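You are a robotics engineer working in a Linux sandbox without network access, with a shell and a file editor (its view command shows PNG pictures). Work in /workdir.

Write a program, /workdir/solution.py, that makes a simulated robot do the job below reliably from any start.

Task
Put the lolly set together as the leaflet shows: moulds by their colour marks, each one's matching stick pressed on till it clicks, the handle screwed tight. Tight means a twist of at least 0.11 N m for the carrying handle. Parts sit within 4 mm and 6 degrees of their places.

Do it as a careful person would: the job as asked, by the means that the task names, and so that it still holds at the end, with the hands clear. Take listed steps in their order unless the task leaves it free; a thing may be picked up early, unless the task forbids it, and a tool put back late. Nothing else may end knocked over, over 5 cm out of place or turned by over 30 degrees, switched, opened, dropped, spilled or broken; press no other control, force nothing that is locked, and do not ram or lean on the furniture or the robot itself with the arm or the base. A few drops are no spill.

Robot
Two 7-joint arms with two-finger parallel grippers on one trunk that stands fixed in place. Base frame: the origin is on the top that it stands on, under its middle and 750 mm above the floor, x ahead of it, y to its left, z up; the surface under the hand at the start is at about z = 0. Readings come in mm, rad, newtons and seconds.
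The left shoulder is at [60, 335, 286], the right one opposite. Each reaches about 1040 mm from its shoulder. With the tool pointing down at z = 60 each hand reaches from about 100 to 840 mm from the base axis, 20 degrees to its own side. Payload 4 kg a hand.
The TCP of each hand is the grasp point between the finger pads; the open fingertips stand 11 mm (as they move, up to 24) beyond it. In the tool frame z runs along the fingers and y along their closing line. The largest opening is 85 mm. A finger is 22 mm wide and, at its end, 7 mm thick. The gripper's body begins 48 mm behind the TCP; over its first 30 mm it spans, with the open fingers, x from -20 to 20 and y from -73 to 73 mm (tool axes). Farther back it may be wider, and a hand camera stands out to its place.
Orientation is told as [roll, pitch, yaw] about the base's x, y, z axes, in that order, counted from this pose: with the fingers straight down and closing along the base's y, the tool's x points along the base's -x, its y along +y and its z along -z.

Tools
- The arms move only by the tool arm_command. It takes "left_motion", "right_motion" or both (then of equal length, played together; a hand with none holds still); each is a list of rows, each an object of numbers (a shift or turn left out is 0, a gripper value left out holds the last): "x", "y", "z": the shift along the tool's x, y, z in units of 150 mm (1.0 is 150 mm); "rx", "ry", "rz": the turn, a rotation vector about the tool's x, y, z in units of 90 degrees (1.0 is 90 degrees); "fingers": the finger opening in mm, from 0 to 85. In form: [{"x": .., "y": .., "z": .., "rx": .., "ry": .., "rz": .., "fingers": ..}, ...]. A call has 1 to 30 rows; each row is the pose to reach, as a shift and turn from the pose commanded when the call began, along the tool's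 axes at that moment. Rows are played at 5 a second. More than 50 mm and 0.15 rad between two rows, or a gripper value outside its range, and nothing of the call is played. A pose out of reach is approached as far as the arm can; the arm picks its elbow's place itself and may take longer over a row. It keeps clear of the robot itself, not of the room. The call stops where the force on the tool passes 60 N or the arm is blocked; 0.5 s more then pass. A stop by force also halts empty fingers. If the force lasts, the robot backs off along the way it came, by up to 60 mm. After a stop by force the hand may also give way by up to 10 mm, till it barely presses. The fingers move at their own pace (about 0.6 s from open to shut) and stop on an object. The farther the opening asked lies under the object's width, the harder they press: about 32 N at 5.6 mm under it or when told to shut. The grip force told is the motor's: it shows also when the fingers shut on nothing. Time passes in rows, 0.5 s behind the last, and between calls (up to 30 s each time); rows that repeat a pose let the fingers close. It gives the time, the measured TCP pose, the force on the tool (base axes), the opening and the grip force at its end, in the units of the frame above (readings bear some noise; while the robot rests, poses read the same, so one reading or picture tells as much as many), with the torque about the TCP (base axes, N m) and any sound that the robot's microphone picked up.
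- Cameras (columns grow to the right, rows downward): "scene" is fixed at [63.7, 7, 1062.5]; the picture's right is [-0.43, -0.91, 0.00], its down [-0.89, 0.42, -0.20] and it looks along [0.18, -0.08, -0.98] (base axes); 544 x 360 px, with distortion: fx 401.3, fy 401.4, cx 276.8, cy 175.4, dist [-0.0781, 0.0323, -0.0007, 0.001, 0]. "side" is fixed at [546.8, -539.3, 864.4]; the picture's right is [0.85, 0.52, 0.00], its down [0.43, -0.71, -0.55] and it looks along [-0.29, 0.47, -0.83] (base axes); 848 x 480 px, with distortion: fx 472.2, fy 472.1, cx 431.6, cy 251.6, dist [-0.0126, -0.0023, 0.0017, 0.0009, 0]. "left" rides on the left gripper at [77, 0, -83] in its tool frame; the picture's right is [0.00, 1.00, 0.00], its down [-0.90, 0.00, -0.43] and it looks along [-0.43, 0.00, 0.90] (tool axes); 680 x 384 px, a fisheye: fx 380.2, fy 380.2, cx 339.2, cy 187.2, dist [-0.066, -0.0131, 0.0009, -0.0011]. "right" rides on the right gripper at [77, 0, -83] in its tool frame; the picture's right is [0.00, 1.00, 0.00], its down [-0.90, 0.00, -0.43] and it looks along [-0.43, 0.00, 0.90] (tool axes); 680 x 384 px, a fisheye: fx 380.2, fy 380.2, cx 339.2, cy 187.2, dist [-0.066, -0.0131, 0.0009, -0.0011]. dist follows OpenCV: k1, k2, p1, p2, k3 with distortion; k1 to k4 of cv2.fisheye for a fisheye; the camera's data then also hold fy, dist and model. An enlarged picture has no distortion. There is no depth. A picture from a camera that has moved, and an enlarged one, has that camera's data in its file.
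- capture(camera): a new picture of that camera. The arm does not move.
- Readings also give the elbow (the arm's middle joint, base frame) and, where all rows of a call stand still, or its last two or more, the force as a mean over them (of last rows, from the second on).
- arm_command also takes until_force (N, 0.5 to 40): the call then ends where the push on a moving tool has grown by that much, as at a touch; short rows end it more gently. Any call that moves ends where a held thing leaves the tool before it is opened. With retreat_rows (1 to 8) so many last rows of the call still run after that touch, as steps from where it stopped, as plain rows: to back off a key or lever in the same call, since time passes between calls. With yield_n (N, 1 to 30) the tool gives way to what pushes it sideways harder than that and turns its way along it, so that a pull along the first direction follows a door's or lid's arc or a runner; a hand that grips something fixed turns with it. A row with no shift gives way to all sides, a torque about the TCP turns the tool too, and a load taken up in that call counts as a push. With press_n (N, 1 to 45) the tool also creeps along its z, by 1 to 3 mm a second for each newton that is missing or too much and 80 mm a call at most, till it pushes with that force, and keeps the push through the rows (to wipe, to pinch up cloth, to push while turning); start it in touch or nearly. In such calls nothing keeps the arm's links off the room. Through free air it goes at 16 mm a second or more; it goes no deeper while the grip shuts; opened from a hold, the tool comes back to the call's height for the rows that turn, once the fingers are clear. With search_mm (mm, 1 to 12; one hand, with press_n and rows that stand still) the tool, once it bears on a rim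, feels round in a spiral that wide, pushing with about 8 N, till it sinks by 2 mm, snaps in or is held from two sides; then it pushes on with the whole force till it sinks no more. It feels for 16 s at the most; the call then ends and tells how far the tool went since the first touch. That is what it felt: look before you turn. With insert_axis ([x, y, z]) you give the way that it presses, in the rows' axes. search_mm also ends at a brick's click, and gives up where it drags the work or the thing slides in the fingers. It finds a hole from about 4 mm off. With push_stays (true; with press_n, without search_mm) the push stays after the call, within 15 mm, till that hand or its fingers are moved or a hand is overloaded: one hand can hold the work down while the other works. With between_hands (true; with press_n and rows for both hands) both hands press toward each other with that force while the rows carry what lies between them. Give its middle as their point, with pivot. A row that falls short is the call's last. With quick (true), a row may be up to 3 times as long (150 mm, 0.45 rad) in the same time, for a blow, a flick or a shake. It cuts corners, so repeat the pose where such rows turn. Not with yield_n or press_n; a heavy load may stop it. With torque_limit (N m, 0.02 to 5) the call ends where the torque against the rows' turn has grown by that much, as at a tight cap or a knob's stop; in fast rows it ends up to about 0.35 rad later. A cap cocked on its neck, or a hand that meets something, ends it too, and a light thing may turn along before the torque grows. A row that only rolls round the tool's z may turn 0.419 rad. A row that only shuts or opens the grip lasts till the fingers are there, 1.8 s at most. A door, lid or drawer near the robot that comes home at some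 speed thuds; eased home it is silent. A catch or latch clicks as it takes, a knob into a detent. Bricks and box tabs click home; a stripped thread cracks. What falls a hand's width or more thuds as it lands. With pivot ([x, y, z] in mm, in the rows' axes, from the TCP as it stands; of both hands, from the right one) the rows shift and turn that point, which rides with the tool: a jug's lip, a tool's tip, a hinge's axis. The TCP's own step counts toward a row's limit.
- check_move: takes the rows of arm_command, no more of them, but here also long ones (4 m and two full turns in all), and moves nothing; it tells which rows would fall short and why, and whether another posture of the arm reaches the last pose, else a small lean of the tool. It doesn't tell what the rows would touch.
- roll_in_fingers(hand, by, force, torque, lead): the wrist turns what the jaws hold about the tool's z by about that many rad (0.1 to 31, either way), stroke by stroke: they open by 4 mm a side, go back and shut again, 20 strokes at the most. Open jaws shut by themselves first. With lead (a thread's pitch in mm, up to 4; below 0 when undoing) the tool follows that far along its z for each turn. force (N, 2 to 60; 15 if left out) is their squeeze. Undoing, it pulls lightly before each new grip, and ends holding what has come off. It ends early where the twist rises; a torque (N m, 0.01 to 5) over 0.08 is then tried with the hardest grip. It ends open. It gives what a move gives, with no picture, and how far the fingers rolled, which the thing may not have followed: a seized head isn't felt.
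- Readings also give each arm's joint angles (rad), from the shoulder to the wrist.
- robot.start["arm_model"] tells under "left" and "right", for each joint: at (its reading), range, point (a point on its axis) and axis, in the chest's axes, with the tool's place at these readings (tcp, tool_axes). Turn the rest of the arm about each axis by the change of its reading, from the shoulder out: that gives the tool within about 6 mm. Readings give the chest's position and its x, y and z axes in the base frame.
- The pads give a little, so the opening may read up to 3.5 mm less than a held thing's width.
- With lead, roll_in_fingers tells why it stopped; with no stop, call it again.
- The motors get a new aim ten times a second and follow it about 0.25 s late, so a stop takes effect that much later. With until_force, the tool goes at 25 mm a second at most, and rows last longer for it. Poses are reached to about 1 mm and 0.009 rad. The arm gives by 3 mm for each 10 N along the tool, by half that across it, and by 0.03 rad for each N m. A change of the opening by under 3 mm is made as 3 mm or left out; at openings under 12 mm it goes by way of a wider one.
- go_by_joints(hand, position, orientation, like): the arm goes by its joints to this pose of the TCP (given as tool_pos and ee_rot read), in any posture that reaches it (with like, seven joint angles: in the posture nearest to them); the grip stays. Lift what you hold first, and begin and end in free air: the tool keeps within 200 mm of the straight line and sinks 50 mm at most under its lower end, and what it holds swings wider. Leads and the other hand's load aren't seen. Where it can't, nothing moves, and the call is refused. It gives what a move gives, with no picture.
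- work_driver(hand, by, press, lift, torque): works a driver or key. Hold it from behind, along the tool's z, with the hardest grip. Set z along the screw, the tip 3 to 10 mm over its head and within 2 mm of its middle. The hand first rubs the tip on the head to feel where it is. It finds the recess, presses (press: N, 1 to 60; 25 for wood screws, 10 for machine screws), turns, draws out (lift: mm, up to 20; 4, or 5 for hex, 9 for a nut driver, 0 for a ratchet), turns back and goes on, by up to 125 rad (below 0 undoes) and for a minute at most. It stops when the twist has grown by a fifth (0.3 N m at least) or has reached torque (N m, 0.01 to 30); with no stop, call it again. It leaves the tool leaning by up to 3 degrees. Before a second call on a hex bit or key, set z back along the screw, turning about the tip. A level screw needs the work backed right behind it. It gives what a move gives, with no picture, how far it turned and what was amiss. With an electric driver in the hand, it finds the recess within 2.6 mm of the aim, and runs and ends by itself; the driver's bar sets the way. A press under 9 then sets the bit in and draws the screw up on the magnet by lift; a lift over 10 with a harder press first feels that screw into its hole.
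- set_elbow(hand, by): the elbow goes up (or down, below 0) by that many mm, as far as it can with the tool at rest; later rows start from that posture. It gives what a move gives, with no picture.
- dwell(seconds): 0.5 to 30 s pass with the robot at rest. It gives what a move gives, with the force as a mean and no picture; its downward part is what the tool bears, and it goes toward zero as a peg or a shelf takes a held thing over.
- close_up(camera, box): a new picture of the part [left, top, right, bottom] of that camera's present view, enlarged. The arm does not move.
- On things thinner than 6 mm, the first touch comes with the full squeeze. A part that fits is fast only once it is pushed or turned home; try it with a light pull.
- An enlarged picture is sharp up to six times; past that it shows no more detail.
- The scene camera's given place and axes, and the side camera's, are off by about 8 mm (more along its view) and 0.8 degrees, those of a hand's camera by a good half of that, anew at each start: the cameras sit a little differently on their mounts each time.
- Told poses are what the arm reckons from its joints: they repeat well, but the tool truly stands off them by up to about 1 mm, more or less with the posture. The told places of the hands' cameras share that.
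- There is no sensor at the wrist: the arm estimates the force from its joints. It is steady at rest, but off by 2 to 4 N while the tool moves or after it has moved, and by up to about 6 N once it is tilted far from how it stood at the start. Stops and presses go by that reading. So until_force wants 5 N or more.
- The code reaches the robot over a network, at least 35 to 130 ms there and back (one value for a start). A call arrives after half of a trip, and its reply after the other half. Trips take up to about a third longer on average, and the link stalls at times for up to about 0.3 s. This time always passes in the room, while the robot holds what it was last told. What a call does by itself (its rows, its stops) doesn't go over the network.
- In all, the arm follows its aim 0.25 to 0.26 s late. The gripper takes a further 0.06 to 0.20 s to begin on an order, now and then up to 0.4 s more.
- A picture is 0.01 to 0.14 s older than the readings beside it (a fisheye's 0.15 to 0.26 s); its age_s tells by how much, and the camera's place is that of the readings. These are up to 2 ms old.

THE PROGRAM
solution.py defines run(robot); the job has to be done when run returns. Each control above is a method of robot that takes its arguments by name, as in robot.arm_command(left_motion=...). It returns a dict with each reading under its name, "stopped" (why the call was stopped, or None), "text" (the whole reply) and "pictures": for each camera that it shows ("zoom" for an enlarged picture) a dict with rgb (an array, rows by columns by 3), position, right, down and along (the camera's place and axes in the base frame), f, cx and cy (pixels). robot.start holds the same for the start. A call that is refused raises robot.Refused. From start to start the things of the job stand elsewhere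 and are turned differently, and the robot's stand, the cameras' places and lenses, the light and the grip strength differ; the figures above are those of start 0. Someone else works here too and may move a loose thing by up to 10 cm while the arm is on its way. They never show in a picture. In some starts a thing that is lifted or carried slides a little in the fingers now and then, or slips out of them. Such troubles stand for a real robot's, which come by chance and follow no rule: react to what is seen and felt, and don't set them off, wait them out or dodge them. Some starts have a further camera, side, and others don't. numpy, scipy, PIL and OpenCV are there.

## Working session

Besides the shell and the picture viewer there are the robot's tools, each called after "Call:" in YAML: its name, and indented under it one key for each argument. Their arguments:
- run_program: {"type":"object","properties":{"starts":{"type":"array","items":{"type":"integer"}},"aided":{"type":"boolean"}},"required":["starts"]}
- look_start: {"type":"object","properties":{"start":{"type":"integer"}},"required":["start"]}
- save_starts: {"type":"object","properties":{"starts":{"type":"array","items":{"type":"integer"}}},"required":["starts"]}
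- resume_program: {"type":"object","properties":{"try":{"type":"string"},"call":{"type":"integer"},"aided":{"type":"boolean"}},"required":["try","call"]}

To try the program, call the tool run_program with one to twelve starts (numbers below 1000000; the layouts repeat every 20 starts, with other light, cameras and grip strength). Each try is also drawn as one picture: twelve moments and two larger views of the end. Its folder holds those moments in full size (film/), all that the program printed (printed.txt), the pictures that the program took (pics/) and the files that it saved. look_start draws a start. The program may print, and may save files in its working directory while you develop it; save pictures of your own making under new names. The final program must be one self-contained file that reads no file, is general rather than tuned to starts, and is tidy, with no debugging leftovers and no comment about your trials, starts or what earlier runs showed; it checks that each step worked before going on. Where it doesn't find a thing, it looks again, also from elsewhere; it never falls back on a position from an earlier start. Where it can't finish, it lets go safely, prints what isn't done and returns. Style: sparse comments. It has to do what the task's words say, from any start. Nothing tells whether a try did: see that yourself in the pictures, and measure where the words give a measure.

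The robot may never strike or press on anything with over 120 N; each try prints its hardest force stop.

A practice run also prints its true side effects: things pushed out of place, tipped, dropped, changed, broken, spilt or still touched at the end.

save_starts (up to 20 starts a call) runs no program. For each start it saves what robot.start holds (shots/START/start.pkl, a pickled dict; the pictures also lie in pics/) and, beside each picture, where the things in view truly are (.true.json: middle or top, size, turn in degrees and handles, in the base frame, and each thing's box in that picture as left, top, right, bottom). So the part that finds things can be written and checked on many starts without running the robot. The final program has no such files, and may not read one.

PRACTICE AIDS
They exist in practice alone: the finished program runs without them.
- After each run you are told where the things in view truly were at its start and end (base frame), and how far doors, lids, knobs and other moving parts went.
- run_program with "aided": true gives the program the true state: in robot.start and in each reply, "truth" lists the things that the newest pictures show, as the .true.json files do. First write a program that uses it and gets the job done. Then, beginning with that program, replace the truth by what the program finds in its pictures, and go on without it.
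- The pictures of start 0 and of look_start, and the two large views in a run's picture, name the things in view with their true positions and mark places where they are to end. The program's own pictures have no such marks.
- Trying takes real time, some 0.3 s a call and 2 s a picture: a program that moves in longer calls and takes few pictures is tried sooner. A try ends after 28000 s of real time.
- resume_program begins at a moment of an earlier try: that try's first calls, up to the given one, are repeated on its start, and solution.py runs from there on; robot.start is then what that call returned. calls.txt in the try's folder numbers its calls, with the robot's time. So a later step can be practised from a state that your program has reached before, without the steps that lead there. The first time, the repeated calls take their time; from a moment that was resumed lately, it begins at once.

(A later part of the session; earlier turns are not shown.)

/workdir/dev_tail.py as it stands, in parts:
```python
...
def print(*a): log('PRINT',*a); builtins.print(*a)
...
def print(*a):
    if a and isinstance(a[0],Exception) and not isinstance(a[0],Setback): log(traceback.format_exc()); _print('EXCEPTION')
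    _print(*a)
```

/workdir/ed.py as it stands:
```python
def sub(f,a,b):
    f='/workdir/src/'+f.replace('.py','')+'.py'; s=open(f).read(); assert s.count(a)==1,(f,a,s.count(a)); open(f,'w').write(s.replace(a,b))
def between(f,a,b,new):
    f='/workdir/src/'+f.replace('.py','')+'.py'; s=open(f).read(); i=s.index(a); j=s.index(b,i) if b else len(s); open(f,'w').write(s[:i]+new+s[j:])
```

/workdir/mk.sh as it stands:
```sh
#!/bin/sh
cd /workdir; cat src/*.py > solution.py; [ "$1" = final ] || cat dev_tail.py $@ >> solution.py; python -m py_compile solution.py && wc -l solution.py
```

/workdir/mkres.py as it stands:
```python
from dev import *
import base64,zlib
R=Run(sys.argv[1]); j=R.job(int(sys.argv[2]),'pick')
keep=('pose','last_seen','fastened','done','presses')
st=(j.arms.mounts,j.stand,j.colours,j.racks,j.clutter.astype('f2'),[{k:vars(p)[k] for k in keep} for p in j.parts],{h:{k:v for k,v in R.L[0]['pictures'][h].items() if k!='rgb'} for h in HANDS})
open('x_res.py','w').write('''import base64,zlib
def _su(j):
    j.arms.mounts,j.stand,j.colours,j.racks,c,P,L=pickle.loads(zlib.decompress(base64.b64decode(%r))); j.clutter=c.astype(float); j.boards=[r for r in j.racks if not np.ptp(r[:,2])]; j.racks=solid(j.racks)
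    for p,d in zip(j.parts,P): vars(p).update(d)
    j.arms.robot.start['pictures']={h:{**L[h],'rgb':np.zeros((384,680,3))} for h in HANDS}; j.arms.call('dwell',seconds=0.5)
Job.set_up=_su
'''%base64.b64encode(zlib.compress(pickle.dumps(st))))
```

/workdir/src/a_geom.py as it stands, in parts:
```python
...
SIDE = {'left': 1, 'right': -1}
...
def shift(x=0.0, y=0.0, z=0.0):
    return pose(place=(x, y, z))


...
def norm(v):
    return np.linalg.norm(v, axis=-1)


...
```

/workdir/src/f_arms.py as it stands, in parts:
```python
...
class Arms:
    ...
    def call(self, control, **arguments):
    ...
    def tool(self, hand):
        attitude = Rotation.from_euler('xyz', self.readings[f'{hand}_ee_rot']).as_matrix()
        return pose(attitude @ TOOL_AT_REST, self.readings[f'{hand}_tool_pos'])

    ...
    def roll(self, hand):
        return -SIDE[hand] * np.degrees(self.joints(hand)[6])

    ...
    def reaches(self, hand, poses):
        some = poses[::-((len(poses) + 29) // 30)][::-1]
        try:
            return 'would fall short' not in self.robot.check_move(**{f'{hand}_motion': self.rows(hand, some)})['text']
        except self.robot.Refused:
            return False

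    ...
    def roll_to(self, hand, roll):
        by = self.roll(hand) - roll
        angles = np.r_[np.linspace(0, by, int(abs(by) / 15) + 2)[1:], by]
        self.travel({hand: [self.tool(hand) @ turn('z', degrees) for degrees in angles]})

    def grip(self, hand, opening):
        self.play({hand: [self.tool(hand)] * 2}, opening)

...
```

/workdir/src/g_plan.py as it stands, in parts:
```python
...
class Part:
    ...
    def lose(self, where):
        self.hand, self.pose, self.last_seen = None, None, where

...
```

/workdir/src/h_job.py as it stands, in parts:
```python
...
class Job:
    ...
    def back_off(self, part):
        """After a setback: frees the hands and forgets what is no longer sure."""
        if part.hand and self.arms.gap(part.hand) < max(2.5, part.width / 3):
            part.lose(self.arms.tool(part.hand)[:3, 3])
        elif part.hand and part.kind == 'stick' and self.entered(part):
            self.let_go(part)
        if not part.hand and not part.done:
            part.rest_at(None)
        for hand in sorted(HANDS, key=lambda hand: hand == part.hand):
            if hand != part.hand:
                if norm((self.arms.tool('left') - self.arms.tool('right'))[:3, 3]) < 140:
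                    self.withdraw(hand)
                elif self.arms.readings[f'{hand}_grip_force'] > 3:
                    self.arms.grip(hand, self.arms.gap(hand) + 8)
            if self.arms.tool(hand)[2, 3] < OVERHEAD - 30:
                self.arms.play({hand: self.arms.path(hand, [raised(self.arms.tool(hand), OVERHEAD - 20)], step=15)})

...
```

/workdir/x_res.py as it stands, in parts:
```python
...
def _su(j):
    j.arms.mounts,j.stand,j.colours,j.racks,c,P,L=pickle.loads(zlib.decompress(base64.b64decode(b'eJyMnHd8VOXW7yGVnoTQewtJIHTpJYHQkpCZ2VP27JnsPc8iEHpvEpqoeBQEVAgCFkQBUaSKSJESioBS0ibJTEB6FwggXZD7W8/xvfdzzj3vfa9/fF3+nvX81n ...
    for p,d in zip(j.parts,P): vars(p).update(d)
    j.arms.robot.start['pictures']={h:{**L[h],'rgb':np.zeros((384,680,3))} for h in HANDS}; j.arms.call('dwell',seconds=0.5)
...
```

Call:
resume_program:
  try: "033_start331"
  call: 506

```text
start 331: the program ran to its end; ended at 982 s after 9 calls; force stops 0; side effects: none; picture: runs/040_start331/film.png
truly, at the start (base frame, mm): lolly stand middle [274.0, -71.0, 35.0], turned -100.0 degrees; red lolly mould middle [313.0, -365.0, 53.0], turned -90.0 degrees; orange lolly mould middle [342.0, -481.0, 53.0], turned 0.0 degrees; yellow lolly mould middle [398.0, 453.0, 18.0], turned -165.0 degrees; green lolly mould middle [368.0, 249.0, 53.0], turned -154.0 degrees; blue lolly mould middle [339.0, -186.0, 20.0], turned 76.0 degrees; purple lolly mould middle [317.0, 271.0, 53.0], turned -87.0 degrees; red lolly stick middle [227.0, 195.0, 75.0], turned -87.0 degrees; orange lolly stick middle [224.0, 267.0, 75.0], turned -87.0 degrees; yellow lolly stick middle [220.0, -365.0, 75.0], turned -90.0 degrees; green lolly stick middle [220.0, -437.0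, 75.0], turned -90.0 degrees; blue lolly stick middle [221.0, 339.0, 75.0], turned -87.0 degrees; purple lolly stick middle [220.0, -293.0, 75.0], turned -90.0 degrees; carrying handle middle [433.0, -219.0, 16.0], turned 53.0 degrees; lid middle [550.0, 240.0, 201.0], turned -78.0 degrees; almond drink carton middle [550.0, 240.0, 102.0], turned -78.0 degrees
truly, at the end (base frame, mm): lolly stand middle [274.0, -71.0, 35.0], turned -100.0 degrees; red lolly mould middle [318.0, -11.0, 51.0], turned 80.0 degrees; orange lolly mould middle [306.0, -77.0, 51.0], turned 79.0 degrees; yellow lolly mould middle [294.0, -144.0, 51.0], turned 79.0 degrees; green lolly mould middle [255.0, 1.0, 51.0], turned 80.0 degrees; blue lolly mould middle [243.0, -65.0, 51.0], turned 80.0 degrees; purple lolly mould middle [231.0, -133.0, 51.0], turned 80.0 degrees; red lolly stick middle [318.0, -10.0, 86.0], turned 80.0 degrees; orange lolly stick middle [306.0, -77.0, 86.0], turned 79.0 degrees; yellow lolly stick middle [293.0, -145.0, 86.0], turned 80.0 degrees; green lolly stick middle [255.0, 2.0, 86.0], turned 80.0 degrees; blue lolly stick middle [243.0, -65.0, 86.0], turned -100.0 degrees; purple lolly stick middle [231.0, -133.0, 86.0], turned -100.0 degrees; carrying handle middle [274.0, -71.0, 125.0], turned 65.0 degrees; lid middle [550.0, 240.0, 201.0], turned -78.0 degrees; lid middle [600.0, 380.0, 109.0], turned -82.0 degrees
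roll [1.951, 0.681, 1.684, 2.079, -0.747, 1.236, -3.065] [-28.9, -74.8, 608.9] [272.9, -71.6, 196.5] [0.026, -0.016, 0.033] None 
    every row is in reach
turn [1.913, 0.869, 1.843, 2.077, -0.867, 1.429, -3.061] [-37.0, -19.1, 552.9] [272.8, -71.2, 197.2] [0.031, -0.011, -0.136] None OOR
    right hand would fall short: row 1, 2, 3, 4, 5, 6 (row 1: the arm would meet the robot's body; short by 14.0 mm and 0.0 rad; another posture of the arm reaches the last pose)
lift [1.915, 0.867, 1.843, 2.077, -0.867, 1.429, -3.061] [-37.0, -19.1, 552.9] [272.7, -71.1, 197.2] [0.029, -0.01, -0.135] None OOR
elbow [1.915, 0.867, 1.843, 2.077, -0.867, 1.429, -3.061] [-37.0, -19.1, 552.9] [272.7, -71.1, 197.2] [0.031, -0.011, -0.135] None OOR

    right hand would fall short: row 1, 2, 3, 4, 5, 6 (row 1: the arm would meet the robot's body; short by 15.0 mm and 0.0 rad; another posture of the arm reaches the last pose)
lift [1.915, 0.867, 1.843, 2.077, -0.867, 1.429, -3.061] [-37.0, -19.1, 552.9] [272.7, -71.1, 197.2] [0.029, -0.01, -0.134] None OOR
[-0.089, 0.047, 0.14, 1.74, -0.01, 1.353, 0.234] [80.0, 337.0, 706.0] None
```

```bash
cd /workdir && tail -9 runs/040_start331/calls.txt; cat > solution.py <<'E'
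def run(robot):
    def show(n,r): print(n,r['right_joint angles'],r['right_elbow'],r['right_tool_pos'],r['right_ee_rot'],r['stopped'],'OOR' if 'out of reach' in r['text'] else '')
    up=[{'z':-0.1*k} for k in range(1,7)]
    def check(): 
        t=robot.check_move(right_motion=up)['text']; print('   ',t[:260]); return 'fall short' not in t
    show('now',robot.start); check()
    show('back',robot.arm_command(right_motion=[{'rz':-0.15*i} for i in (1,2,3,3)]))
    check()
    show('elbow',robot.set_elbow(hand='right',by=200))
    check()
    show('lift',robot.arm_command(right_motion=up))
E
```

```text
507 977.4 s roll_in_fingers
508 977.5 s check_move
509 978.5 s arm_command
510 978.5 s check_move
511 979.3 s arm_command
512 980.2 s set_elbow
513 980.3 s check_move
514 981.1 s arm_command
515 982.0 s set_elbow
```

Call:
resume_program:
  try: "040_start331"
  call: 511

```text
start 331: the program ran to its end; ended at 985 s after 6 calls; force stops 0; side effects: none; picture: runs/041_start331/film.png
truly, at the start (base frame, mm): lolly stand middle [274.0, -71.0, 35.0], turned -100.0 degrees; red lolly mould middle [313.0, -365.0, 53.0], turned -90.0 degrees; orange lolly mould middle [342.0, -481.0, 53.0], turned 0.0 degrees; yellow lolly mould middle [398.0, 453.0, 18.0], turned -165.0 degrees; green lolly mould middle [368.0, 249.0, 53.0], turned -154.0 degrees; blue lolly mould middle [339.0, -186.0, 20.0], turned 76.0 degrees; purple lolly mould middle [317.0, 271.0, 53.0], turned -87.0 degrees; red lolly stick middle [227.0, 195.0, 75.0], turned -87.0 degrees; orange lolly stick middle [224.0, 267.0, 75.0], turned -87.0 degrees; yellow lolly stick middle [220.0, -365.0, 75.0], turned -90.0 degrees; green lolly stick middle [220.0, -437.0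, 75.0], turned -90.0 degrees; blue lolly stick middle [221.0, 339.0, 75.0], turned -87.0 degrees; purple lolly stick middle [220.0, -293.0, 75.0], turned -90.0 degrees; carrying handle middle [433.0, -219.0, 16.0], turned 53.0 degrees; lid middle [550.0, 240.0, 201.0], turned -78.0 degrees; almond drink carton middle [550.0, 240.0, 102.0], turned -78.0 degrees
truly, at the end (base frame, mm): lolly stand middle [274.0, -71.0, 35.0], turned -100.0 degrees; red lolly mould middle [318.0, -11.0, 51.0], turned 80.0 degrees; orange lolly mould middle [306.0, -77.0, 51.0], turned 79.0 degrees; yellow lolly mould middle [294.0, -144.0, 51.0], turned 79.0 degrees; green lolly mould middle [255.0, 1.0, 51.0], turned 80.0 degrees; blue lolly mould middle [243.0, -65.0, 51.0], turned 80.0 degrees; purple lolly mould middle [231.0, -133.0, 51.0], turned 80.0 degrees; red lolly stick middle [318.0, -10.0, 86.0], turned 80.0 degrees; orange lolly stick middle [306.0, -77.0, 86.0], turned 79.0 degrees; yellow lolly stick middle [293.0, -145.0, 86.0], turned 80.0 degrees; green lolly stick middle [255.0, 2.0, 86.0], turned 80.0 degrees; blue lolly stick middle [243.0, -65.0, 86.0], turned -100.0 degrees; purple lolly stick middle [231.0, -133.0, 86.0], turned -100.0 degrees; carrying handle middle [274.0, -71.0, 125.0], turned 65.0 degrees; lid middle [550.0, 240.0, 201.0], turned -78.0 degrees; lid middle [600.0, 380.0, 109.0], turned -82.0 degrees
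now [1.915, 0.867, 1.843, 2.077, -0.867, 1.429, -3.061] [-37.1, -18.9, 552.9] [272.7, -71.0, 197.3] [0.03, -0.01, -0.134] None OOR
    right hand would fall short: row 1, 2, 3, 4, 5, 6 (row 1: the arm would meet the robot's body; short by 15.0 mm and 0.0 rad; another posture of the arm reaches the last pose)
back [1.953, 0.71, 1.716, 2.073, -0.766, 1.271, -2.496] [-31.9, -65.9, 601.0] [272.7, -70.9, 198.2] [0.014, -0.028, 0.578] None 
    every row is in reach
elbow [1.791, 0.297, 1.145, 2.073, -0.351, 0.944, -3.026] [41.0, -203.0, 686.8] [272.4, -71.3, 197.7] [0.016, -0.028, 0.574] None OOR
    every row is in reach
lift [2.166, 0.358, 1.696, 1.887, -0.387, 1.293, -2.927] [-15.0, -196.1, 678.0] [270.9, -73.6, 288.0] [0.014, -0.028, 0.574] None
```

```bash
cd /workdir && python - <<'E'
from ed import *
sub('f_arms','''    def grip(self, hand, opening):''','''    def free_elbow(self, hand):
        """An elbow that has come up against the camera mast moves off it when the wrist rolls back."""
        if norm(self.readings[f'{hand}_elbow'][:2]) < 110 and not self.reaches(hand, [shift(z=30) @ self.tool(hand)]):
            self.roll_to(hand, self.roll(hand) - 45 * SIDE[hand])
            self.call('set_elbow', hand=hand, by=50)

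    def grip(self, hand, opening):''')
sub('h_job','''            if self.arms.tool(hand)[2, 3] < OVERHEAD - 30:
''','''            self.arms.free_elbow(hand)
            if self.arms.tool(hand)[2, 3] < OVERHEAD - 30:
''')
E
sed -n '/^def norm/,/^$/p' src/a_geom.py
cat > x_stuck.py <<'E'
def _su2(j):
    _su(j); j.parts[-1].lose(j.arms.tool('right')[:3,3])
Job.set_up=_su2
E
python mkres.py 034_start331 378 && ./mk.sh x_res.py x_stuck.py
```

```text
def norm(v):
    return np.linalg.norm(v, axis=-1)

1888 solution.py
```

Call:
resume_program:
  try: "040_start331"
  call: 511
  aided: true

```text
start 331: the program ran to its end; ended at 1138 s after 79 calls; force stops 0; side effects: none; picture: runs/042_start331/film.png
truly, at the start (base frame, mm): lolly stand middle [274.0, -71.0, 35.0], turned -100.0 degrees; red lolly mould middle [313.0, -365.0, 53.0], turned -90.0 degrees; orange lolly mould middle [342.0, -481.0, 53.0], turned 0.0 degrees; yellow lolly mould middle [398.0, 453.0, 18.0], turned -165.0 degrees; green lolly mould middle [368.0, 249.0, 53.0], turned -154.0 degrees; blue lolly mould middle [339.0, -186.0, 20.0], turned 76.0 degrees; purple lolly mould middle [317.0, 271.0, 53.0], turned -87.0 degrees; red lolly stick middle [227.0, 195.0, 75.0], turned -87.0 degrees; orange lolly stick middle [224.0, 267.0, 75.0], turned -87.0 degrees; yellow lolly stick middle [220.0, -365.0, 75.0], turned -90.0 degrees; green lolly stick middle [220.0, -437.0, 75.0], turned -90.0 degrees; blue lolly stick middle [221.0, 339.0, 75.0], turned -87.0 degrees; purple lolly stick middle [220.0, -293.0, 75.0], turned -90.0 degrees; carrying handle middle [433.0, -219.0, 16.0], turned 53.0 degrees; lid middle [550.0, 240.0, 201.0], turned -78.0 degrees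; almond drink carton middle [550.0, 240.0, 102.0], turned -78.0 degrees
truly, at the end (base frame, mm): lolly stand middle [274.0, -71.0, 35.0], turned -100.0 degrees; red lolly mould middle [318.0, -11.0, 51.0], turned 80.0 degrees; orange lolly mould middle [306.0, -77.0, 51.0], turned 79.0 degrees; yellow lolly mould middle [294.0, -144.0, 51.0], turned 79.0 degrees; green lolly mould middle [255.0, 1.0, 51.0], turned 80.0 degrees; blue lolly mould middle [243.0, -65.0, 51.0], turned 80.0 degrees; purple lolly mould middle [231.0, -133.0, 51.0], turned 80.0 degrees; red lolly stick middle [318.0, -10.0, 86.0], turned 80.0 degrees; orange lolly stick middle [306.0, -77.0, 86.0], turned 79.0 degrees; yellow lolly stick middle [293.0, -145.0, 86.0], turned 80.0 degrees; green lolly stick middle [255.0, 2.0, 86.0], turned 80.0 degrees; blue lolly stick middle [243.0, -65.0, 86.0], turned -100.0 degrees; purple lolly stick middle [231.0, -133.0, 86.0], turned -100.0 degrees; carrying handle middle [274.0, -71.0, 122.0], turned -94.0 degrees; lid middle [550.0, 240.0, 201.0], turned -78.0 degrees; lid middle [600.0, 380.0, 109.0], turned -82.0 degrees
the arm did not get through: out of reach
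The lolly set is put together.
```

```bash
cd /workdir && r=$(ls runs | tail -1); ./lg $r '#1 ' 400 | grep -v -E 'find_in_seat|CHECK' | cut -c1-150 | awk 'NR>10' | head -70; ./mk.sh final
```

```text
#26 t999 right=14 [268, -77.2, 304.3] F[1, -1, 1] g84.8/0 
#29 t1003 right=14 [226.4, 7.8, 308.5] F[0, -2, 0] g84.8/0 
 track_stand True q0.91 [274.7 -71.8 0. ] yaw -10.3 tilt 0 TRUE [274, -71, 35] yaw -100 tilt 0 
#32 t1007 right=12 [278.4, -56.3, 309.4] F[-1, 0, 0] g84.8/0 
#33 t1010 right=11 [325.1, -113.5, 309.8] F[-1, 0, 2] g84.8/0 
#36 t1014 right=17 [269, -77.2, 358.6] F[2, -2, 3] g84.8/0 
#39 t1019 right=19 [379, -560.7, 329.5] F[1, 0, 1] g84.8/0 
#40 t1026 hand=right posit=[380, -560, 330] orien=[0, 0, 3.141592653589793] like=[-0.62, 0.2, 0, 1.56, 0, 1.38, 0.62] [379.8, -560, 329.6] F[0, 0, 2] 
#42 t1031 right=21 [224.5, -29.6, 309.5] F[-1, -1, 0] g84.8/0 
 track_stand True q0.96 [274.4 -71.8 0. ] yaw -10.2 tilt 0 TRUE [274, -71, 35] yaw -100 tilt 0 
 inspect q0.87 [274.4 -71.8 0. ] yaw -10.2 tilt 0 TRUE [274, -71, 35] yaw -100 tilt 0 
== handle
 grip 0.1 right w32+26 lean1 z114 final1
#45 t1036 right=12 [251.7, -52.5, 280.6] F[-1, 1, 3] g58/0 
#46 t1039 right=11 [274.7, -71, 253.3] F[-2, -1, 1] g58/0 
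#47 t1040 right=1 until=10 [274.9, -71.9, 252.1] F[0, -1, 2] g58/0 
 look_at 1.6 q0.94 [275.6 -72.4 126.3] yaw -16 tilt 0.7 TRUE [274, -71, 125] yaw 65 tilt 0 
#49 t1041 right=2 [273.5, -71.9, 234.6] F[0, -2, 1] g58/0 
#50 t1044 right=11 until=7 [275.5, -72.3, 193] F[-1, 0, 1] g58/0 
#51 t1046 right=2 [275.6, -71.9, 193.3] F[1, 1, 1] g31.6/33 
#52 t1052 hand=right by=0.7853981633974483 lead=2 torqu=0.17 [275.7, -71.4, 192.9] F[1, 0, 1] g47.2/0 fingers rolled: 0.785|strokes: 1
#53 t1055 right=15 [275.4, -71.4, 193] F[-1, 0, 2] g47.2/0 
#54 t1063 hand=right by=2.1082634015954635 lead=2 torqu=0.17 [272.7, -71.2, 193.4] F[1, 0, -1] g46.8/0 fingers rolled: 2.112|strokes: 2
#55 t1066 right=10 [272.9, -71.3, 192.9] F[-2, 0, 2] g46.8/0 
#56 t1074 hand=right by=2.2622634015954635 lead=2 torqu=0.17 [274.6, -71.1, 192.2] F[0, 0, 1] g47.2/0 fingers rolled: 2.269|strokes: 2
#57 t1077 right=10 [274.4, -71.6, 192.3] F[0, 1, 0] g47.2/0 
#58 t1085 hand=right by=2.286263401595464 lead=2 torqu=0.17 [273.5, -71.2, 191.8] F[-1, 0, 2] g47.6/0 fingers rolled: 2.286|strokes: 2
#59 t1088 right=10 [273.7, -71.3, 191.9] F[0, -1, 0] g47.6/0 
#60 t1103 hand=right by=2.2442634015954637 lead=2 torqu=0.17 [273.9, -71.4, 191.5] F[0, -1, 2] g46.3/0 STOP the twist at the wrist rose to the torque 
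#61 t1114 hand=right by=1.0072634015954636 lead=2 torqu=0.19 [273.9, -71.4, 191.6] F[-1, 0, 2] g47.6/0 STOP the twist at the wrist rose to the torque 
#62 t1116 right=2 [273.9, -71.4, 191.6] F[-1, 0, 2] g47.6/0 
#63 t1117 right=6 [273.7, -71.3, 251.7] F[0, -2, 0] g47.6/0 
 track_stand True q0.72 [274.7 -71.8 0. ] yaw -10.2 tilt 0 TRUE [274, -71, 35] yaw -100 tilt 0 
#66 t1121 right=13 [325.4, -113.5, 309.4] F[0, 0, 0] g85.3/0 
#69 t1126 right=17 [269.6, -77.1, 359.3] F[1, -2, 2] g85.3/0 
#72 t1130 right=17 [224.1, -30.3, 309.3] F[1, 0, 2] g85.3/0 
 track_stand True q0.96 [274.7 -71.7 0. ] yaw -10.2 tilt 0 TRUE [274, -71, 35] yaw -100 tilt 0 
 inspect q0.95 [274.7 -71.7 0. ] yaw -10.2 tilt 0 TRUE [274, -71, 35] yaw -100 tilt 0 
#75 t1136 right=21 [379.8, -400.8, 329.6] F[0, 2, 0] g85.3/0 
#77 t1137 left_=3 [380.1, 399.6, 330.1] F[0, 1, 2] g85.3/0 
#79 t1138 right=3 [379.3, -399.7, 329.8] F[1, 0, 0] g85.3/0 
PRINT The lolly set is put together.
cpu 6.329677151
1803 solution.py
```

```bash
cd /workdir && ./mk.sh final && cp solution.py bak/solution_final3.py; diff bak/solution_final1.py solution.py; awk 'length>135' solution.py | wc -l; grep -nE "pickle|truth|imwrite|\.save|[^_]open\(" solution.py
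```

```text
1803 solution.py
725c725
<             raise Setback(f'{control} was refused: {refusal}') from refusal
---
>             raise OutOfReach(f'{control} was refused: {refusal}') from refusal
745a746,748
>     def roll(self, hand):
>         return -SIDE[hand] * np.degrees(self.joints(hand)[6])
> 
752,753c755,762
<     def swing_aside(self, hand):
<         self.call('go_by_joints', hand=hand, position=ASIDE[hand][:3, 3].tolist(), orientation=[0, 0, np.pi], like=JOINTS_ASIDE)
---
>     def swing_aside(self, hand, tries=3):
>         try:
>             self.call('go_by_joints', hand=hand, position=ASIDE[hand][:3, 3].tolist(), orientation=[0, 0, np.pi],
>                       like=JOINTS_ASIDE)
>         except OutOfReach:
>             if tries == 1:
>                 raise
>             self.swing_aside(hand, tries - 1)
786,787c795
<         poses = [self.tool(hand)]
<         roll = -SIDE[hand] * np.degrees(self.joints(hand)[6])
---
>         poses, roll = [self.tool(hand)], self.roll(hand)
812a821,831
>     def roll_to(self, hand, roll):
>         by = self.roll(hand) - roll
>         angles = np.r_[np.linspace(0, by, int(abs(by) / 15) + 2)[1:], by]
>         self.travel({hand: [self.tool(hand) @ turn('z', degrees) for degrees in angles]})
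> 
>     def free_elbow(self, hand):
>         """An elbow that has come up against the camera mast moves off it when the wrist rolls back."""
>         if norm(self.readings[f'{hand}_elbow'][:2]) < 110 and not self.reaches(hand, [shift(z=30) @ self.tool(hand)]):
>             self.roll_to(hand, self.roll(hand) - 45 * SIDE[hand])
>             self.call('set_elbow', hand=hand, by=50)
> 
1139a1159
> STROKE = 160.0
1194c1214,1217
<         return placing(part.hand, inverse(part.held), part.width, self.seats(part), self.relief())
---
>         grip, seats = inverse(part.held), self.seats(part)
>         if part.kind == 'handle':  # the wrist needs room for the first stroke
>             seats = sorted(seats, key=lambda seat: abs(posture(part.hand, seat @ grip)[2] - STROKE / 2))[:4]
>         return placing(part.hand, grip, part.width, seats, self.relief())
1672,1673c1695,1699
<         for _ in range(4):
<             stopped = self.arms.call('roll_in_fingers', hand=part.hand, by=31, lead=PITCH, torque=torque)['stopped']
---
>         """Turns in short strokes: at the end of the wrist's range the elbow would swing toward the camera mast."""
>         hand = part.hand
>         for _ in range(16):
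>             stroke = float(np.radians(np.clip(self.arms.roll(hand) + STROKE / 2, 45, STROKE)))
>             stopped = self.arms.call('roll_in_fingers', hand=hand, by=stroke, lead=PITCH, torque=torque)['stopped']
1675a1702
>             self.arms.roll_to(hand, STROKE / 2)
1722a1750
>             self.arms.free_elbow(hand)
0
```

Call:
run_program:
  starts: [2000,2121,2242,2363,2484,2605,2726,2847,2968,3089]

```text
start 2000: the program ran to its end; ended at 789 s after 414 calls; force stops 0; side effects: none; picture: runs/043_start2000/film.png
truly, at the start (base frame, mm): lolly stand middle [295.0, -62.0, 35.0], turned -90.0 degrees; red lolly mould middle [316.0, -367.0, 53.0], turned -89.0 degrees; orange lolly mould middle [395.0, -423.0, 53.0], turned -33.0 degrees; yellow lolly mould middle [385.0, 278.0, 53.0], turned -163.0 degrees; green lolly mould middle [374.0, 150.0, 53.0], turned 96.0 degrees; blue lolly mould middle [299.0, -210.0, 37.0], turned 1.0 degrees; purple lolly mould middle [321.0, 255.0, 53.0], turned -89.0 degrees; red lolly stick middle [229.0, 181.0, 75.0], turned -89.0 degrees; orange lolly stick middle [228.0, 253.0, 75.0], turned -89.0 degrees; yellow lolly stick middle [223.0, -369.0, 75.0], turned -89.0 degrees; green lolly stick middle [224.0, -441.0, 75.0], turned -89.0 degrees; blue lolly stick middle [227.0, 325.0, 75.0], turned -89.0 degrees; purple lolly stick middle [222.0, -297.0, 75.0], turned -89.0 degrees; carrying handle middle [428.0, -192.0, 15.0], turned 91.0 degrees; lid middle [550.0, 240.0, 201.0], turned -78.0 degrees; almond drink carton middle [550.0, 240.0, 102.0], turned -78.0 degrees
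truly, at the end (base frame, mm): lolly stand middle [295.0, -62.0, 35.0], turned -90.0 degrees; red lolly mould middle [327.0, 5.0, 51.0], turned 89.0 degrees; orange lolly mould middle [328.0, -61.0, 51.0], turned 90.0 degrees; yellow lolly mould middle [327.0, -130.0, 51.0], turned 90.0 degrees; green lolly mould middle [263.0, 7.0, 51.0], turned 90.0 degrees; blue lolly mould middle [264.0, -62.0, 51.0], turned 90.0 degrees; purple lolly mould middle [263.0, -129.0, 51.0], turned -90.0 degrees; red lolly stick middle [327.0, 5.0, 86.0], turned -90.0 degrees; orange lolly stick middle [328.0, -62.0, 86.0], turned -90.0 degrees; yellow lolly stick middle [327.0, -131.0, 86.0], turned 90.0 degrees; green lolly stick middle [263.0, 7.0, 86.0], turned 90.0 degrees; blue lolly stick middle [264.0, -63.0, 86.0], turned 90.0 degrees; purple lolly stick middle [263.0, -130.0, 86.0], turned -90.0 degrees; carrying handle middle [295.0, -62.0, 122.0], turned 67.0 degrees; lid middle [550.0, 240.0, 201.0], turned -78.0 degrees; lid middle [600.0, 380.0, 109.0], turned -82.0 degrees
The lolly set is put together.

start 2121: the program ran to its end; ended at 1157 s after 616 calls; force stops 0; side effects: none; picture: runs/043_start2121/film.png
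truly, at the start (base frame, mm): lolly stand middle [243.0, -57.0, 35.0], turned -96.0 degrees; red lolly mould middle [263.0, -365.0, 53.0], turned -90.0 degrees; orange lolly mould middle [345.0, -561.0, 12.0], turned 172.0 degrees; yellow lolly mould middle [292.0, 391.0, 53.0], turned -132.0 degrees; green lolly mould middle [309.0, 111.0, 43.0], turned -104.0 degrees; blue lolly mould middle [293.0, -208.0, 38.0], turned 177.0 degrees; purple lolly mould middle [275.0, 279.0, 53.0], turned -87.0 degrees; red lolly stick middle [186.0, 202.0, 75.0], turned -87.0 degrees; orange lolly stick middle [182.0, 274.0, 75.0], turned -87.0 degrees; yellow lolly stick middle [170.0, -365.0, 75.0], turned -90.0 degrees; green lolly stick middle [170.0, -437.0, 75.0], turned -90.0 degrees; blue lolly stick middle [178.0, 346.0, 75.0], turned -87.0 degrees; purple lolly stick middle [170.0, -293.0, 75.0], turned -90.0 degrees; carrying handle middle [411.0, -292.0, 16.0], turned -60.0 degrees; lid middle [500.0, 240.0, 201.0], turned -78.0 degrees; almond drink carton middle [500.0, 240.0, 102.0], turned -78.0 degrees
truly, at the end (base frame, mm): lolly stand middle [243.0, -57.0, 35.0], turned -96.0 degrees; red lolly mould middle [282.0, 8.0, 51.0], turned 85.0 degrees; orange lolly mould middle [275.0, -60.0, 51.0], turned 84.0 degrees; yellow lolly mould middle [267.0, -127.0, 51.0], turned 84.0 degrees; green lolly mould middle [218.0, 14.0, 51.0], turned -96.0 degrees; blue lolly mould middle [211.0, -52.0, 51.0], turned -96.0 degrees; purple lolly mould middle [204.0, -121.0, 51.0], turned -96.0 degrees; red lolly stick middle [282.0, 8.0, 86.0], turned -96.0 degrees; orange lolly stick middle [275.0, -60.0, 86.0], turned -95.0 degrees; yellow lolly stick middle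 [267.0, -127.0, 86.0], turned 85.0 degrees; green lolly stick middle [218.0, 15.0, 87.0], turned 84.0 degrees; blue lolly stick middle [211.0, -53.0, 86.0], turned -96.0 degrees; purple lolly stick middle [204.0, -121.0, 86.0], turned -95.0 degrees; carrying handle middle [243.0, -57.0, 122.0], turned -35.0 degrees; lid middle [500.0, 240.0, 201.0], turned -78.0 degrees; lid middle [550.0, 380.0, 109.0], turned -82.0 degrees
a part slipped out of the fingers
the orange mould is not seen in its place
go_by_joints was refused: it found no way there; nothing moved
go_by_joints was refused: it found no way there; nothing moved
go_by_joints was refused: it found no way there; nothing moved
a part slipped out of the fingers
The lolly set is put together.

start 2242: the program ran to its end; ended at 770 s after 401 calls; force stops 0; side effects: none; picture: runs/043_start2242/film.png
truly, at the start (base frame, mm): lolly stand middle [298.0, 107.0, 35.0], turned -91.0 degrees; red lolly mould middle [305.0, -223.0, 53.0], turned -90.0 degrees; orange lolly mould middle [365.0, -282.0, 53.0], turned 146.0 degrees; yellow lolly mould middle [399.0, 417.0, 53.0], turned -115.0 degrees; green lolly mould middle [283.0, 312.0, 53.0], turned -136.0 degrees; blue lolly mould middle [283.0, -57.0, 43.0], turned -53.0 degrees; purple lolly mould middle [314.0, 397.0, 53.0], turned -95.0 degrees; red lolly stick middle [215.0, 334.0, 75.0], turned -95.0 degrees; orange lolly stick middle [222.0, 406.0, 75.0], turned -95.0 degrees; yellow lolly stick middle [212.0, -223.0, 75.0], turned -90.0 degrees; green lolly stick middle [212.0, -295.0, 75.0], turned -90.0 degrees; blue lolly stick middle [228.0, 477.0, 75.0], turned -95.0 degrees; purple lolly stick middle [212.0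, -151.0, 75.0], turned -90.0 degrees; carrying handle middle [418.0, -189.0, 16.0], turned 3.0 degrees; lid middle [550.0, 390.0, 201.0], turned -78.0 degrees; almond drink carton middle [550.0, 390.0, 102.0], turned -78.0 degrees
truly, at the end (base frame, mm): lolly stand middle [297.0, 107.0, 35.0], turned -91.0 degrees; red lolly mould middle [330.0, 175.0, 51.0], turned -91.0 degrees; orange lolly mould middle [329.0, 107.0, 51.0], turned -91.0 degrees; yellow lolly mould middle [329.0, 39.0, 51.0], turned 89.0 degrees; green lolly mould middle [267.0, 175.0, 51.0], turned 89.0 degrees; blue lolly mould middle [265.0, 107.0, 51.0], turned -91.0 degrees; purple lolly mould middle [265.0, 39.0, 51.0], turned 89.0 degrees; red lolly stick middle [330.0, 175.0, 86.0], turned 89.0 degrees; orange lolly stick middle [329.0, 107.0, 86.0], turned 89.0 degrees; yellow lolly stick middle [329.0, 39.0, 86.0], turned -90.0 degrees; green lolly stick middle [267.0, 174.0, 86.0], turned -91.0 degrees; blue lolly stick middle [265.0, 106.0, 86.0], turned 89.0 degrees; purple lolly stick middle [265.0, 40.0, 86.0], turned -91.0 degrees; carrying handle middle [297.0, 107.0, 122.0], turned -118.0 degrees; lid middle [550.0, 390.0, 201.0], turned -78.0 degrees; almond drink carton middle [550.0, 390.0, 102.0], turned -78.0 degrees
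The lolly set is put together.

start 2363: the program ran to its end; ended at 928 s after 496 calls; force stops 0; side effects: none; picture: runs/043_start2363/film.png
truly, at the start (base frame, mm): lolly stand middle [288.0, 19.0, 35.0], turned -90.0 degrees; red lolly mould middle [313.0, -319.0, 53.0], turned -89.0 degrees; orange lolly mould middle [383.0, -358.0, 53.0], turned -46.0 degrees; yellow lolly mould middle [368.0, 410.0, 53.0], turned 21.0 degrees; green lolly mould middle [337.0, 210.0, 53.0], turned 75.0 degrees; blue lolly mould middle [400.0, -203.0, 53.0], turned -78.0 degrees; purple lolly mould middle [323.0, 333.0, 53.0], turned -81.0 degrees; red lolly stick middle [241.0, 248.0, 75.0], turned -81.0 degrees; orange lolly stick middle [231.0, 319.0, 75.0], turned -81.0 degrees; yellow lolly stick middle [220.0, -320.0, 75.0], turned -89.0 degrees; green lolly stick middle [221.0, -392.0, 75.0], turned -89.0 degrees; blue lolly stick middle [220.0, 390.0, 75.0], turned -81.0 degrees; purple lolly stick middle [219.0, -248.0, 75.0], turned -89.0 degrees; carrying handle middle [459.0, -253.0, 16.0], turned 31.0 degrees; lid middle [550.0, 290.0, 201.0], turned -78.0 degrees; almond drink carton middle [550.0, 290.0, 102.0], turned -78.0 degrees
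truly, at the end (base frame, mm): lolly stand middle [288.0, 19.0, 35.0], turned -90.0 degrees; red lolly mould middle [320.0, 86.0, 51.0], turned 90.0 degrees; orange lolly mould middle [320.0, 17.0, 51.0], turned 90.0 degrees; yellow lolly mould middle [319.0, -51.0, 51.0], turned -90.0 degrees; green lolly mould middle [256.0, 86.0, 51.0], turned -91.0 degrees; blue lolly mould middle [255.0, 18.0, 51.0], turned 90.0 degrees; purple lolly mould middle [256.0, -50.0, 51.0], turned -90.0 degrees; red lolly stick middle [320.0, 86.0, 86.0], turned 90.0 degrees; orange lolly stick middle [320.0, 18.0, 86.0], turned -90.0 degrees; yellow lolly stick middle [319.0, -50.0, 86.0], turned 91.0 degrees; green lolly stick middle [256.0, 87.0, 86.0], turned 90.0 degrees; blue lolly stick middle [255.0, 18.0, 86.0], turned 90.0 degrees; purple lolly stick middle [256.0, -49.0, 86.0], turned -90.0 degrees; carrying handle middle [288.0, 19.0, 122.0], turned 153.0 degrees; lid middle [550.0, 290.0, 201.0], turned -78.0 degrees; almond drink carton middle [550.0, 290.0, 102.0], turned -78.0 degrees
a part slipped out of the fingers
The lolly set is put together.

start 2484: the program ran to its end; ended at 829 s after 424 calls; force stops 0; side effects: none; picture: runs/043_start2484/film.png
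truly, at the start (base frame, mm): lolly stand middle [287.0, -58.0, 35.0], turned -89.0 degrees; red lolly mould middle [307.0, -376.0, 53.0], turned -87.0 degrees; orange lolly mould middle [331.0, -443.0, 53.0], turned -96.0 degrees; yellow lolly mould middle [380.0, 410.0, 43.0], turned -11.0 degrees; green lolly mould middle [332.0, 151.0, 53.0], turned 45.0 degrees; blue lolly mould middle [343.0, -314.0, 53.0], turned 122.0 degrees; purple lolly mould middle [322.0, 250.0, 53.0], turned -92.0 degrees; red lolly stick middle [226.0, 182.0, 75.0], turned -92.0 degrees; orange lolly stick middle [229.0, 254.0, 75.0], turned -92.0 degrees; yellow lolly stick middle [214.0, -381.0, 75.0], turned -87.0 degrees; green lolly stick middle [219.0, -453.0, 75.0], turned -87.0 degrees; blue lolly stick middle [231.0, 326.0, 75.0], turned -92.0 degrees; purple lolly stick middle [210.0, -309.0, 75.0], turned -87.0 degrees; carrying handle middle [415.0, -157.0, 11.0], turned 61.0 degrees; lid middle [550.0, 240.0, 201.0], turned -78.0 degrees; almond drink carton middle [550.0, 240.0, 102.0], turned -78.0 degrees
truly, at the end (base frame, mm): lolly stand middle [287.0, -58.0, 35.0], turned -89.0 degrees; red lolly mould middle [318.0, 11.0, 51.0], turned 92.0 degrees; orange lolly mould middle [320.0, -57.0, 51.0], turned 91.0 degrees; yellow lolly mould middle [321.0, -126.0, 51.0], turned -88.0 degrees; green lolly mould middle [254.0, 10.0, 51.0], turned 91.0 degrees; blue lolly mould middle [256.0, -58.0, 51.0], turned -89.0 degrees; purple lolly mould middle [257.0, -126.0, 51.0], turned -89.0 degrees; red lolly stick middle [318.0, 11.0, 86.0], turned -89.0 degrees; orange lolly stick middle [320.0, -57.0, 86.0], turned -89.0 degrees; yellow lolly stick middle [321.0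, -126.0, 86.0], turned 92.0 degrees; green lolly stick middle [254.0, 10.0, 86.0], turned 91.0 degrees; blue lolly stick middle [256.0, -59.0, 86.0], turned -89.0 degrees; purple lolly stick middle [257.0, -125.0, 86.0], turned -89.0 degrees; carrying handle middle [287.0, -58.0, 122.0], turned 154.0 degrees; lid middle [550.0, 240.0, 201.0], turned -78.0 degrees; lid middle [600.0, 380.0, 109.0], turned -82.0 degrees
the handle is not seen in its place
The lolly set is put together.

start 2605: the program ran to its end; ended at 819 s after 405 calls; force stops 0; side effects: none; picture: runs/043_start2605/film.png
truly, at the start (base frame, mm): lolly stand middle [299.0, -9.0, 35.0], turned -97.0 degrees; red lolly mould middle [315.0, -324.0, 53.0], turned -87.0 degrees; orange lolly mould middle [345.0, -427.0, 53.0], turned 74.0 degrees; yellow lolly mould middle [294.0, 425.0, 53.0], turned -94.0 degrees; green lolly mould middle [335.0, 160.0, 43.0], turned -36.0 degrees; blue lolly mould middle [392.0, -299.0, 53.0], turned 41.0 degrees; purple lolly mould middle [313.0, 315.0, 53.0], turned -90.0 degrees; red lolly stick middle [220.0, 243.0, 75.0], turned -90.0 degrees; orange lolly stick middle [220.0, 315.0, 75.0], turned -90.0 degrees; yellow lolly stick middle [222.0, -329.0, 75.0], turned -87.0 degrees; green lolly stick middle [225.0, -401.0, 75.0], turned -87.0 degrees; blue lolly stick middle [220.0, 387.0, 75.0], turned -90.0 degrees; purple lolly stick middle [218.0, -257.0, 75.0], turned -87.0 degrees; carrying handle middle [425.0, -141.0, 15.0], turned 93.0 degrees; lid middle [550.0, 290.0, 201.0], turned -78.0 degrees; almond drink carton middle [550.0, 290.0, 102.0], turned -78.0 degrees
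truly, at the end (base frame, mm): lolly stand middle [299.0, -9.0, 35.0], turned -97.0 degrees; red lolly mould middle [339.0, 55.0, 51.0], turned -97.0 degrees; orange lolly mould middle [331.0, -14.0, 51.0], turned 84.0 degrees; yellow lolly mould middle [323.0, -80.0, 51.0], turned 83.0 degrees; green lolly mould middle [276.0, 63.0, 51.0], turned -97.0 degrees; blue lolly mould middle [267.0, -6.0, 51.0], turned 83.0 degrees; purple lolly mould middle [260.0, -74.0, 51.0], turned 83.0 degrees; red lolly stick middle [339.0, 54.0, 86.0], turned 83.0 degrees; orange lolly stick middle [331.0, -15.0, 86.0], turned 83.0 degrees; yellow lolly stick middle [323.0, -81.0, 86.0], turned 83.0 degrees; green lolly stick middle [276.0, 63.0, 86.0], turned 83.0 degrees; blue lolly stick middle [267.0, -6.0, 86.0], turned 83.0 degrees; purple lolly stick middle [260.0, -73.0, 86.0], turned -97.0 degrees; carrying handle middle [299.0, -9.0, 122.0], turned 56.0 degrees; lid middle [550.0, 290.0, 201.0], turned -78.0 degrees; almond drink carton middle [550.0, 290.0, 102.0], turned -78.0 degrees
The lolly set is put together.

start 2726: the program ran to its end; ended at 870 s after 459 calls; force stops 0; side effects: none; picture: runs/043_start2726/film.png
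truly, at the start (base frame, mm): lolly stand middle [286.0, -116.0, 35.0], turned -76.0 degrees; red lolly mould middle [316.0, -428.0, 53.0], turned -90.0 degrees; orange lolly mould middle [284.0, -613.0, 14.0], turned 173.0 degrees; yellow lolly mould middle [319.0, 340.0, 53.0], turned -136.0 degrees; green lolly mould middle [273.0, 72.0, 43.0], turned -62.0 degrees; blue lolly mould middle [340.0, -364.0, 53.0], turned 102.0 degrees; purple lolly mould middle [325.0, 223.0, 53.0], turned -91.0 degrees; red lolly stick middle [230.0, 153.0, 75.0], turned -91.0 degrees; orange lolly stick middle [232.0, 225.0, 75.0], turned -91.0 degrees; yellow lolly stick middle [223.0, -427.0, 75.0], turned -90.0 degrees; green lolly stick middle [222.0, -499.0, 75.0], turned -90.0 degrees; blue lolly stick middle [233.0, 297.0, 75.0], turned -91.0 degrees; purple lolly stick middle [223.0, -355.0, 75.0], turned -90.0 degrees; carrying handle middle [538.0, -402.0, 11.0], turned -65.0 degrees; lid middle [550.0, 190.0, 201.0], turned -78.0 degrees; almond drink carton middle [550.0, 190.0, 102.0], turned -78.0 degrees
truly, at the end (base frame, mm): lolly stand middle [286.0, -116.0, 35.0], turned -76.0 degrees; red lolly mould middle [302.0, -43.0, 51.0], turned 103.0 degrees; orange lolly mould middle [318.0, -109.0, 51.0], turned 105.0 degrees; yellow lolly mould middle [334.0, -176.0, 51.0], turned 104.0 degrees; green lolly mould middle [239.0, -57.0, 51.0], turned -76.0 degrees; blue lolly mould middle [255.0, -124.0, 51.0], turned -76.0 degrees; purple lolly mould middle [272.0, -190.0, 51.0], turned -76.0 degrees; red lolly stick middle [302.0, -44.0, 86.0], turned -76.0 degrees; orange lolly stick middle [318.0, -110.0, 86.0], turned -76.0 degrees; yellow lolly stick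 middle [334.0, -175.0, 86.0], turned -76.0 degrees; green lolly stick middle [239.0, -57.0, 86.0], turned 104.0 degrees; blue lolly stick middle [255.0, -124.0, 86.0], turned -76.0 degrees; purple lolly stick middle [272.0, -190.0, 86.0], turned 104.0 degrees; carrying handle middle [286.0, -116.0, 122.0], turned -12.0 degrees; lid middle [550.0, 190.0, 201.0], turned -78.0 degrees; lid middle [600.0, 330.0, 109.0], turned -82.0 degrees
The lolly set is put together.

start 2847: the program ran to its end; ended at 1309 s after 667 calls; force stops 0; side effects: none; picture: runs/043_start2847/film.png
truly, at the start (base frame, mm): lolly stand middle [295.0, 0.0, 35.0], turned -90.0 degrees; red lolly mould middle [316.0, -327.0, 53.0], turned -91.0 degrees; orange lolly mould middle [377.0, -347.0, 53.0], turned 75.0 degrees; yellow lolly mould middle [340.0, 400.0, 53.0], turned -128.0 degrees; green lolly mould middle [282.0, 144.0, 43.0], turned -3.0 degrees; blue lolly mould middle [287.0, -154.0, 43.0], turned 90.0 degrees; purple lolly mould middle [306.0, 314.0, 53.0], turned -84.0 degrees; red lolly stick middle [221.0, 232.0, 75.0], turned -84.0 degrees; orange lolly stick middle [214.0, 304.0, 75.0], turned -84.0 degrees; yellow lolly stick middle [223.0, -326.0, 75.0], turned -91.0 degrees; green lolly stick middle [222.0, -398.0, 75.0], turned -91.0 degrees; blue lolly stick middle [206.0, 376.0, 75.0], turned -84.0 degrees; purple lolly stick middle [224.0, -254.0, 75.0], turned -91.0 degrees; carrying handle middle [400.0, -199.0, 16.0], turned 144.0 degrees; lid middle [550.0, 290.0, 201.0], turned -78.0 degrees; almond drink carton middle [550.0, 290.0, 102.0], turned -78.0 degrees
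truly, at the end (base frame, mm): lolly stand middle [295.0, 0.0, 35.0], turned -90.0 degrees; red lolly mould middle [327.0, 67.0, 51.0], turned 90.0 degrees; orange lolly mould middle [326.0, 0.0, 51.0], turned -91.0 degrees; yellow lolly mould middle [327.0, -68.0, 51.0], turned 90.0 degrees; green lolly mould middle [262.0, 68.0, 51.0], turned -90.0 degrees; blue lolly mould middle [263.0, -1.0, 51.0], turned 90.0 degrees; purple lolly mould middle [263.0, -68.0, 51.0], turned -90.0 degrees; red lolly stick middle [327.0, 68.0, 86.0], turned -90.0 degrees; orange lolly stick middle [326.0, 0.0, 86.0], turned -89.0 degrees; yellow lolly stick middle [328.0, -67.0, 86.0], turned 91.0 degrees; green lolly stick middle [262.0, 69.0, 86.0], turned 91.0 degrees; blue lolly stick middle [263.0, 0.0, 86.0], turned 90.0 degrees; purple lolly stick middle [263.0, -68.0, 86.0], turned -90.0 degrees; carrying handle middle [295.0, 0.0, 122.0], turned 63.0 degrees; lid middle [550.0, 290.0, 201.0], turned -78.0 degrees; almond drink carton middle [550.0, 290.0, 102.0], turned -78.0 degrees
a part slipped out of the fingers
a part slipped out of the fingers
the red stick could not be lined up with its place
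the handle is not seen in its place
The lolly set is put together.

start 2968: the program ran to its end; ended at 990 s after 499 calls; force stops 0; side effects: none; picture: runs/043_start2968/film.png
truly, at the start (base frame, mm): lolly stand middle [297.0, -105.0, 35.0], turned -62.0 degrees; red lolly mould middle [309.0, -415.0, 53.0], turned -93.0 degrees; orange lolly mould middle [391.0, -617.0, 13.0], turned -175.0 degrees; yellow lolly mould middle [244.0, 387.0, 11.0], turned 1.0 degrees; green lolly mould middle [363.0, 174.0, 53.0], turned 57.0 degrees; blue lolly mould middle [332.0, -270.0, 43.0], turned 142.0 degrees; purple lolly mould middle [308.0, 211.0, 53.0], turned -90.0 degrees; red lolly stick middle [215.0, 139.0, 75.0], turned -90.0 degrees; orange lolly stick middle [215.0, 211.0, 75.0], turned -90.0 degrees; yellow lolly stick middle [216.0, -411.0, 75.0], turned -93.0 degrees; green lolly stick middle [213.0, -483.0, 75.0], turned -93.0 degrees; blue lolly stick middle [215.0, 283.0, 75.0], turned -90.0 degrees; purple lolly stick middle [220.0, -339.0, 75.0], turned -93.0 degrees; carrying handle middle [431.0, -360.0, 21.0], turned -92.0 degrees; lid middle [550.0, 190.0, 201.0], turned -78.0 degrees; lolly leaflet middle [580.0, -95.0, 133.0], turned -88.0 degrees
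truly, at the end (base frame, mm): lolly stand middle [297.0, -105.0, 35.0], turned -62.0 degrees; red lolly mould middle [293.0, -30.0, 51.0], turned -62.0 degrees; orange lolly mould middle [326.0, -90.0, 51.0], turned -62.0 degrees; yellow lolly mould middle [357.0, -150.0, 51.0], turned -63.0 degrees; green lolly mould middle [237.0, -61.0, 51.0], turned -62.0 degrees; blue lolly mould middle [269.0, -121.0, 51.0], turned -62.0 degrees; purple lolly mould middle [300.0, -180.0, 51.0], turned -62.0 degrees; red lolly stick middle [294.0, -31.0, 86.0], turned -62.0 degrees; orange lolly stick middle [326.0, -91.0, 86.0], turned -62.0 degrees; yellow lolly stick middle [357.0, -150.0, 86.0], turned -62.0 degrees; green lolly stick middle [237.0, -60.0, 86.0], turned -62.0 degrees; blue lolly stick middle [268.0, -121.0, 86.0], turned -62.0 degrees; purple lolly stick middle [300.0, -181.0, 86.0], turned 118.0 degrees; carrying handle middle [297.0, -105.0, 122.0], turned -149.0 degrees; lid middle [550.0, 190.0, 201.0], turned -78.0 degrees; lid middle [600.0, 330.0, 109.0], turned -82.0 degrees
The lolly set is put together.

start 3089: the program ran to its end; ended at 790 s after 421 calls; force stops 0; side effects: none; picture: runs/043_start3089/film.png
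truly, at the start (base frame, mm): lolly stand middle [280.0, -12.0, 35.0], turned -76.0 degrees; red lolly mould middle [308.0, -333.0, 53.0], turned -93.0 degrees; orange lolly mould middle [357.0, -425.0, 53.0], turned -104.0 degrees; yellow lolly mould middle [276.0, 427.0, 53.0], turned -44.0 degrees; green lolly mould middle [369.0, 168.0, 43.0], turned -80.0 degrees; blue lolly mould middle [282.0, -228.0, 53.0], turned 97.0 degrees; purple lolly mould middle [308.0, 314.0, 53.0], turned -87.0 degrees; red lolly stick middle [218.0, 237.0, 75.0], turned -87.0 degrees; orange lolly stick middle [215.0, 309.0, 75.0], turned -87.0 degrees; yellow lolly stick middle [215.0, -329.0, 75.0], turned -93.0 degrees; green lolly stick middle [211.0, -401.0, 75.0], turned -93.0 degrees; blue lolly stick middle [211.0, 381.0, 75.0], turned -87.0 degrees; purple lolly stick middle [218.0, -257.0, 75.0], turned -93.0 degrees; carrying handle middle [414.0, -262.0, 21.0], turned 108.0 degrees; lid middle [550.0, 290.0, 201.0], turned -78.0 degrees; almond drink carton middle [550.0, 290.0, 102.0], turned -78.0 degrees
truly, at the end (base frame, mm): lolly stand middle [280.0, -12.0, 35.0], turned -76.0 degrees; red lolly mould middle [295.0, 62.0, 51.0], turned 104.0 degrees; orange lolly mould middle [311.0, -4.0, 51.0], turned -76.0 degrees; yellow lolly mould middle [328.0, -70.0, 51.0], turned -76.0 degrees; green lolly mould middle [233.0, 46.0, 51.0], turned -76.0 degrees; blue lolly mould middle [249.0, -20.0, 51.0], turned 104.0 degrees; purple lolly mould middle [265.0, -86.0, 51.0], turned -76.0 degrees; red lolly stick middle [295.0, 61.0, 86.0], turned -76.0 degrees; orange lolly stick middle [312.0, -5.0, 86.0], turned -76.0 degrees; yellow lolly stick middle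 [328.0, -70.0, 86.0], turned 104.0 degrees; green lolly stick middle [233.0, 47.0, 86.0], turned 104.0 degrees; blue lolly stick middle [249.0, -20.0, 86.0], turned 104.0 degrees; purple lolly stick middle [265.0, -86.0, 86.0], turned -76.0 degrees; carrying handle middle [280.0, -12.0, 122.0], turned -14.0 degrees; lid middle [550.0, 290.0, 201.0], turned -78.0 degrees; almond drink carton middle [550.0, 290.0, 102.0], turned -78.0 degrees
the handle is not seen in its place
The lolly set is put together.
```

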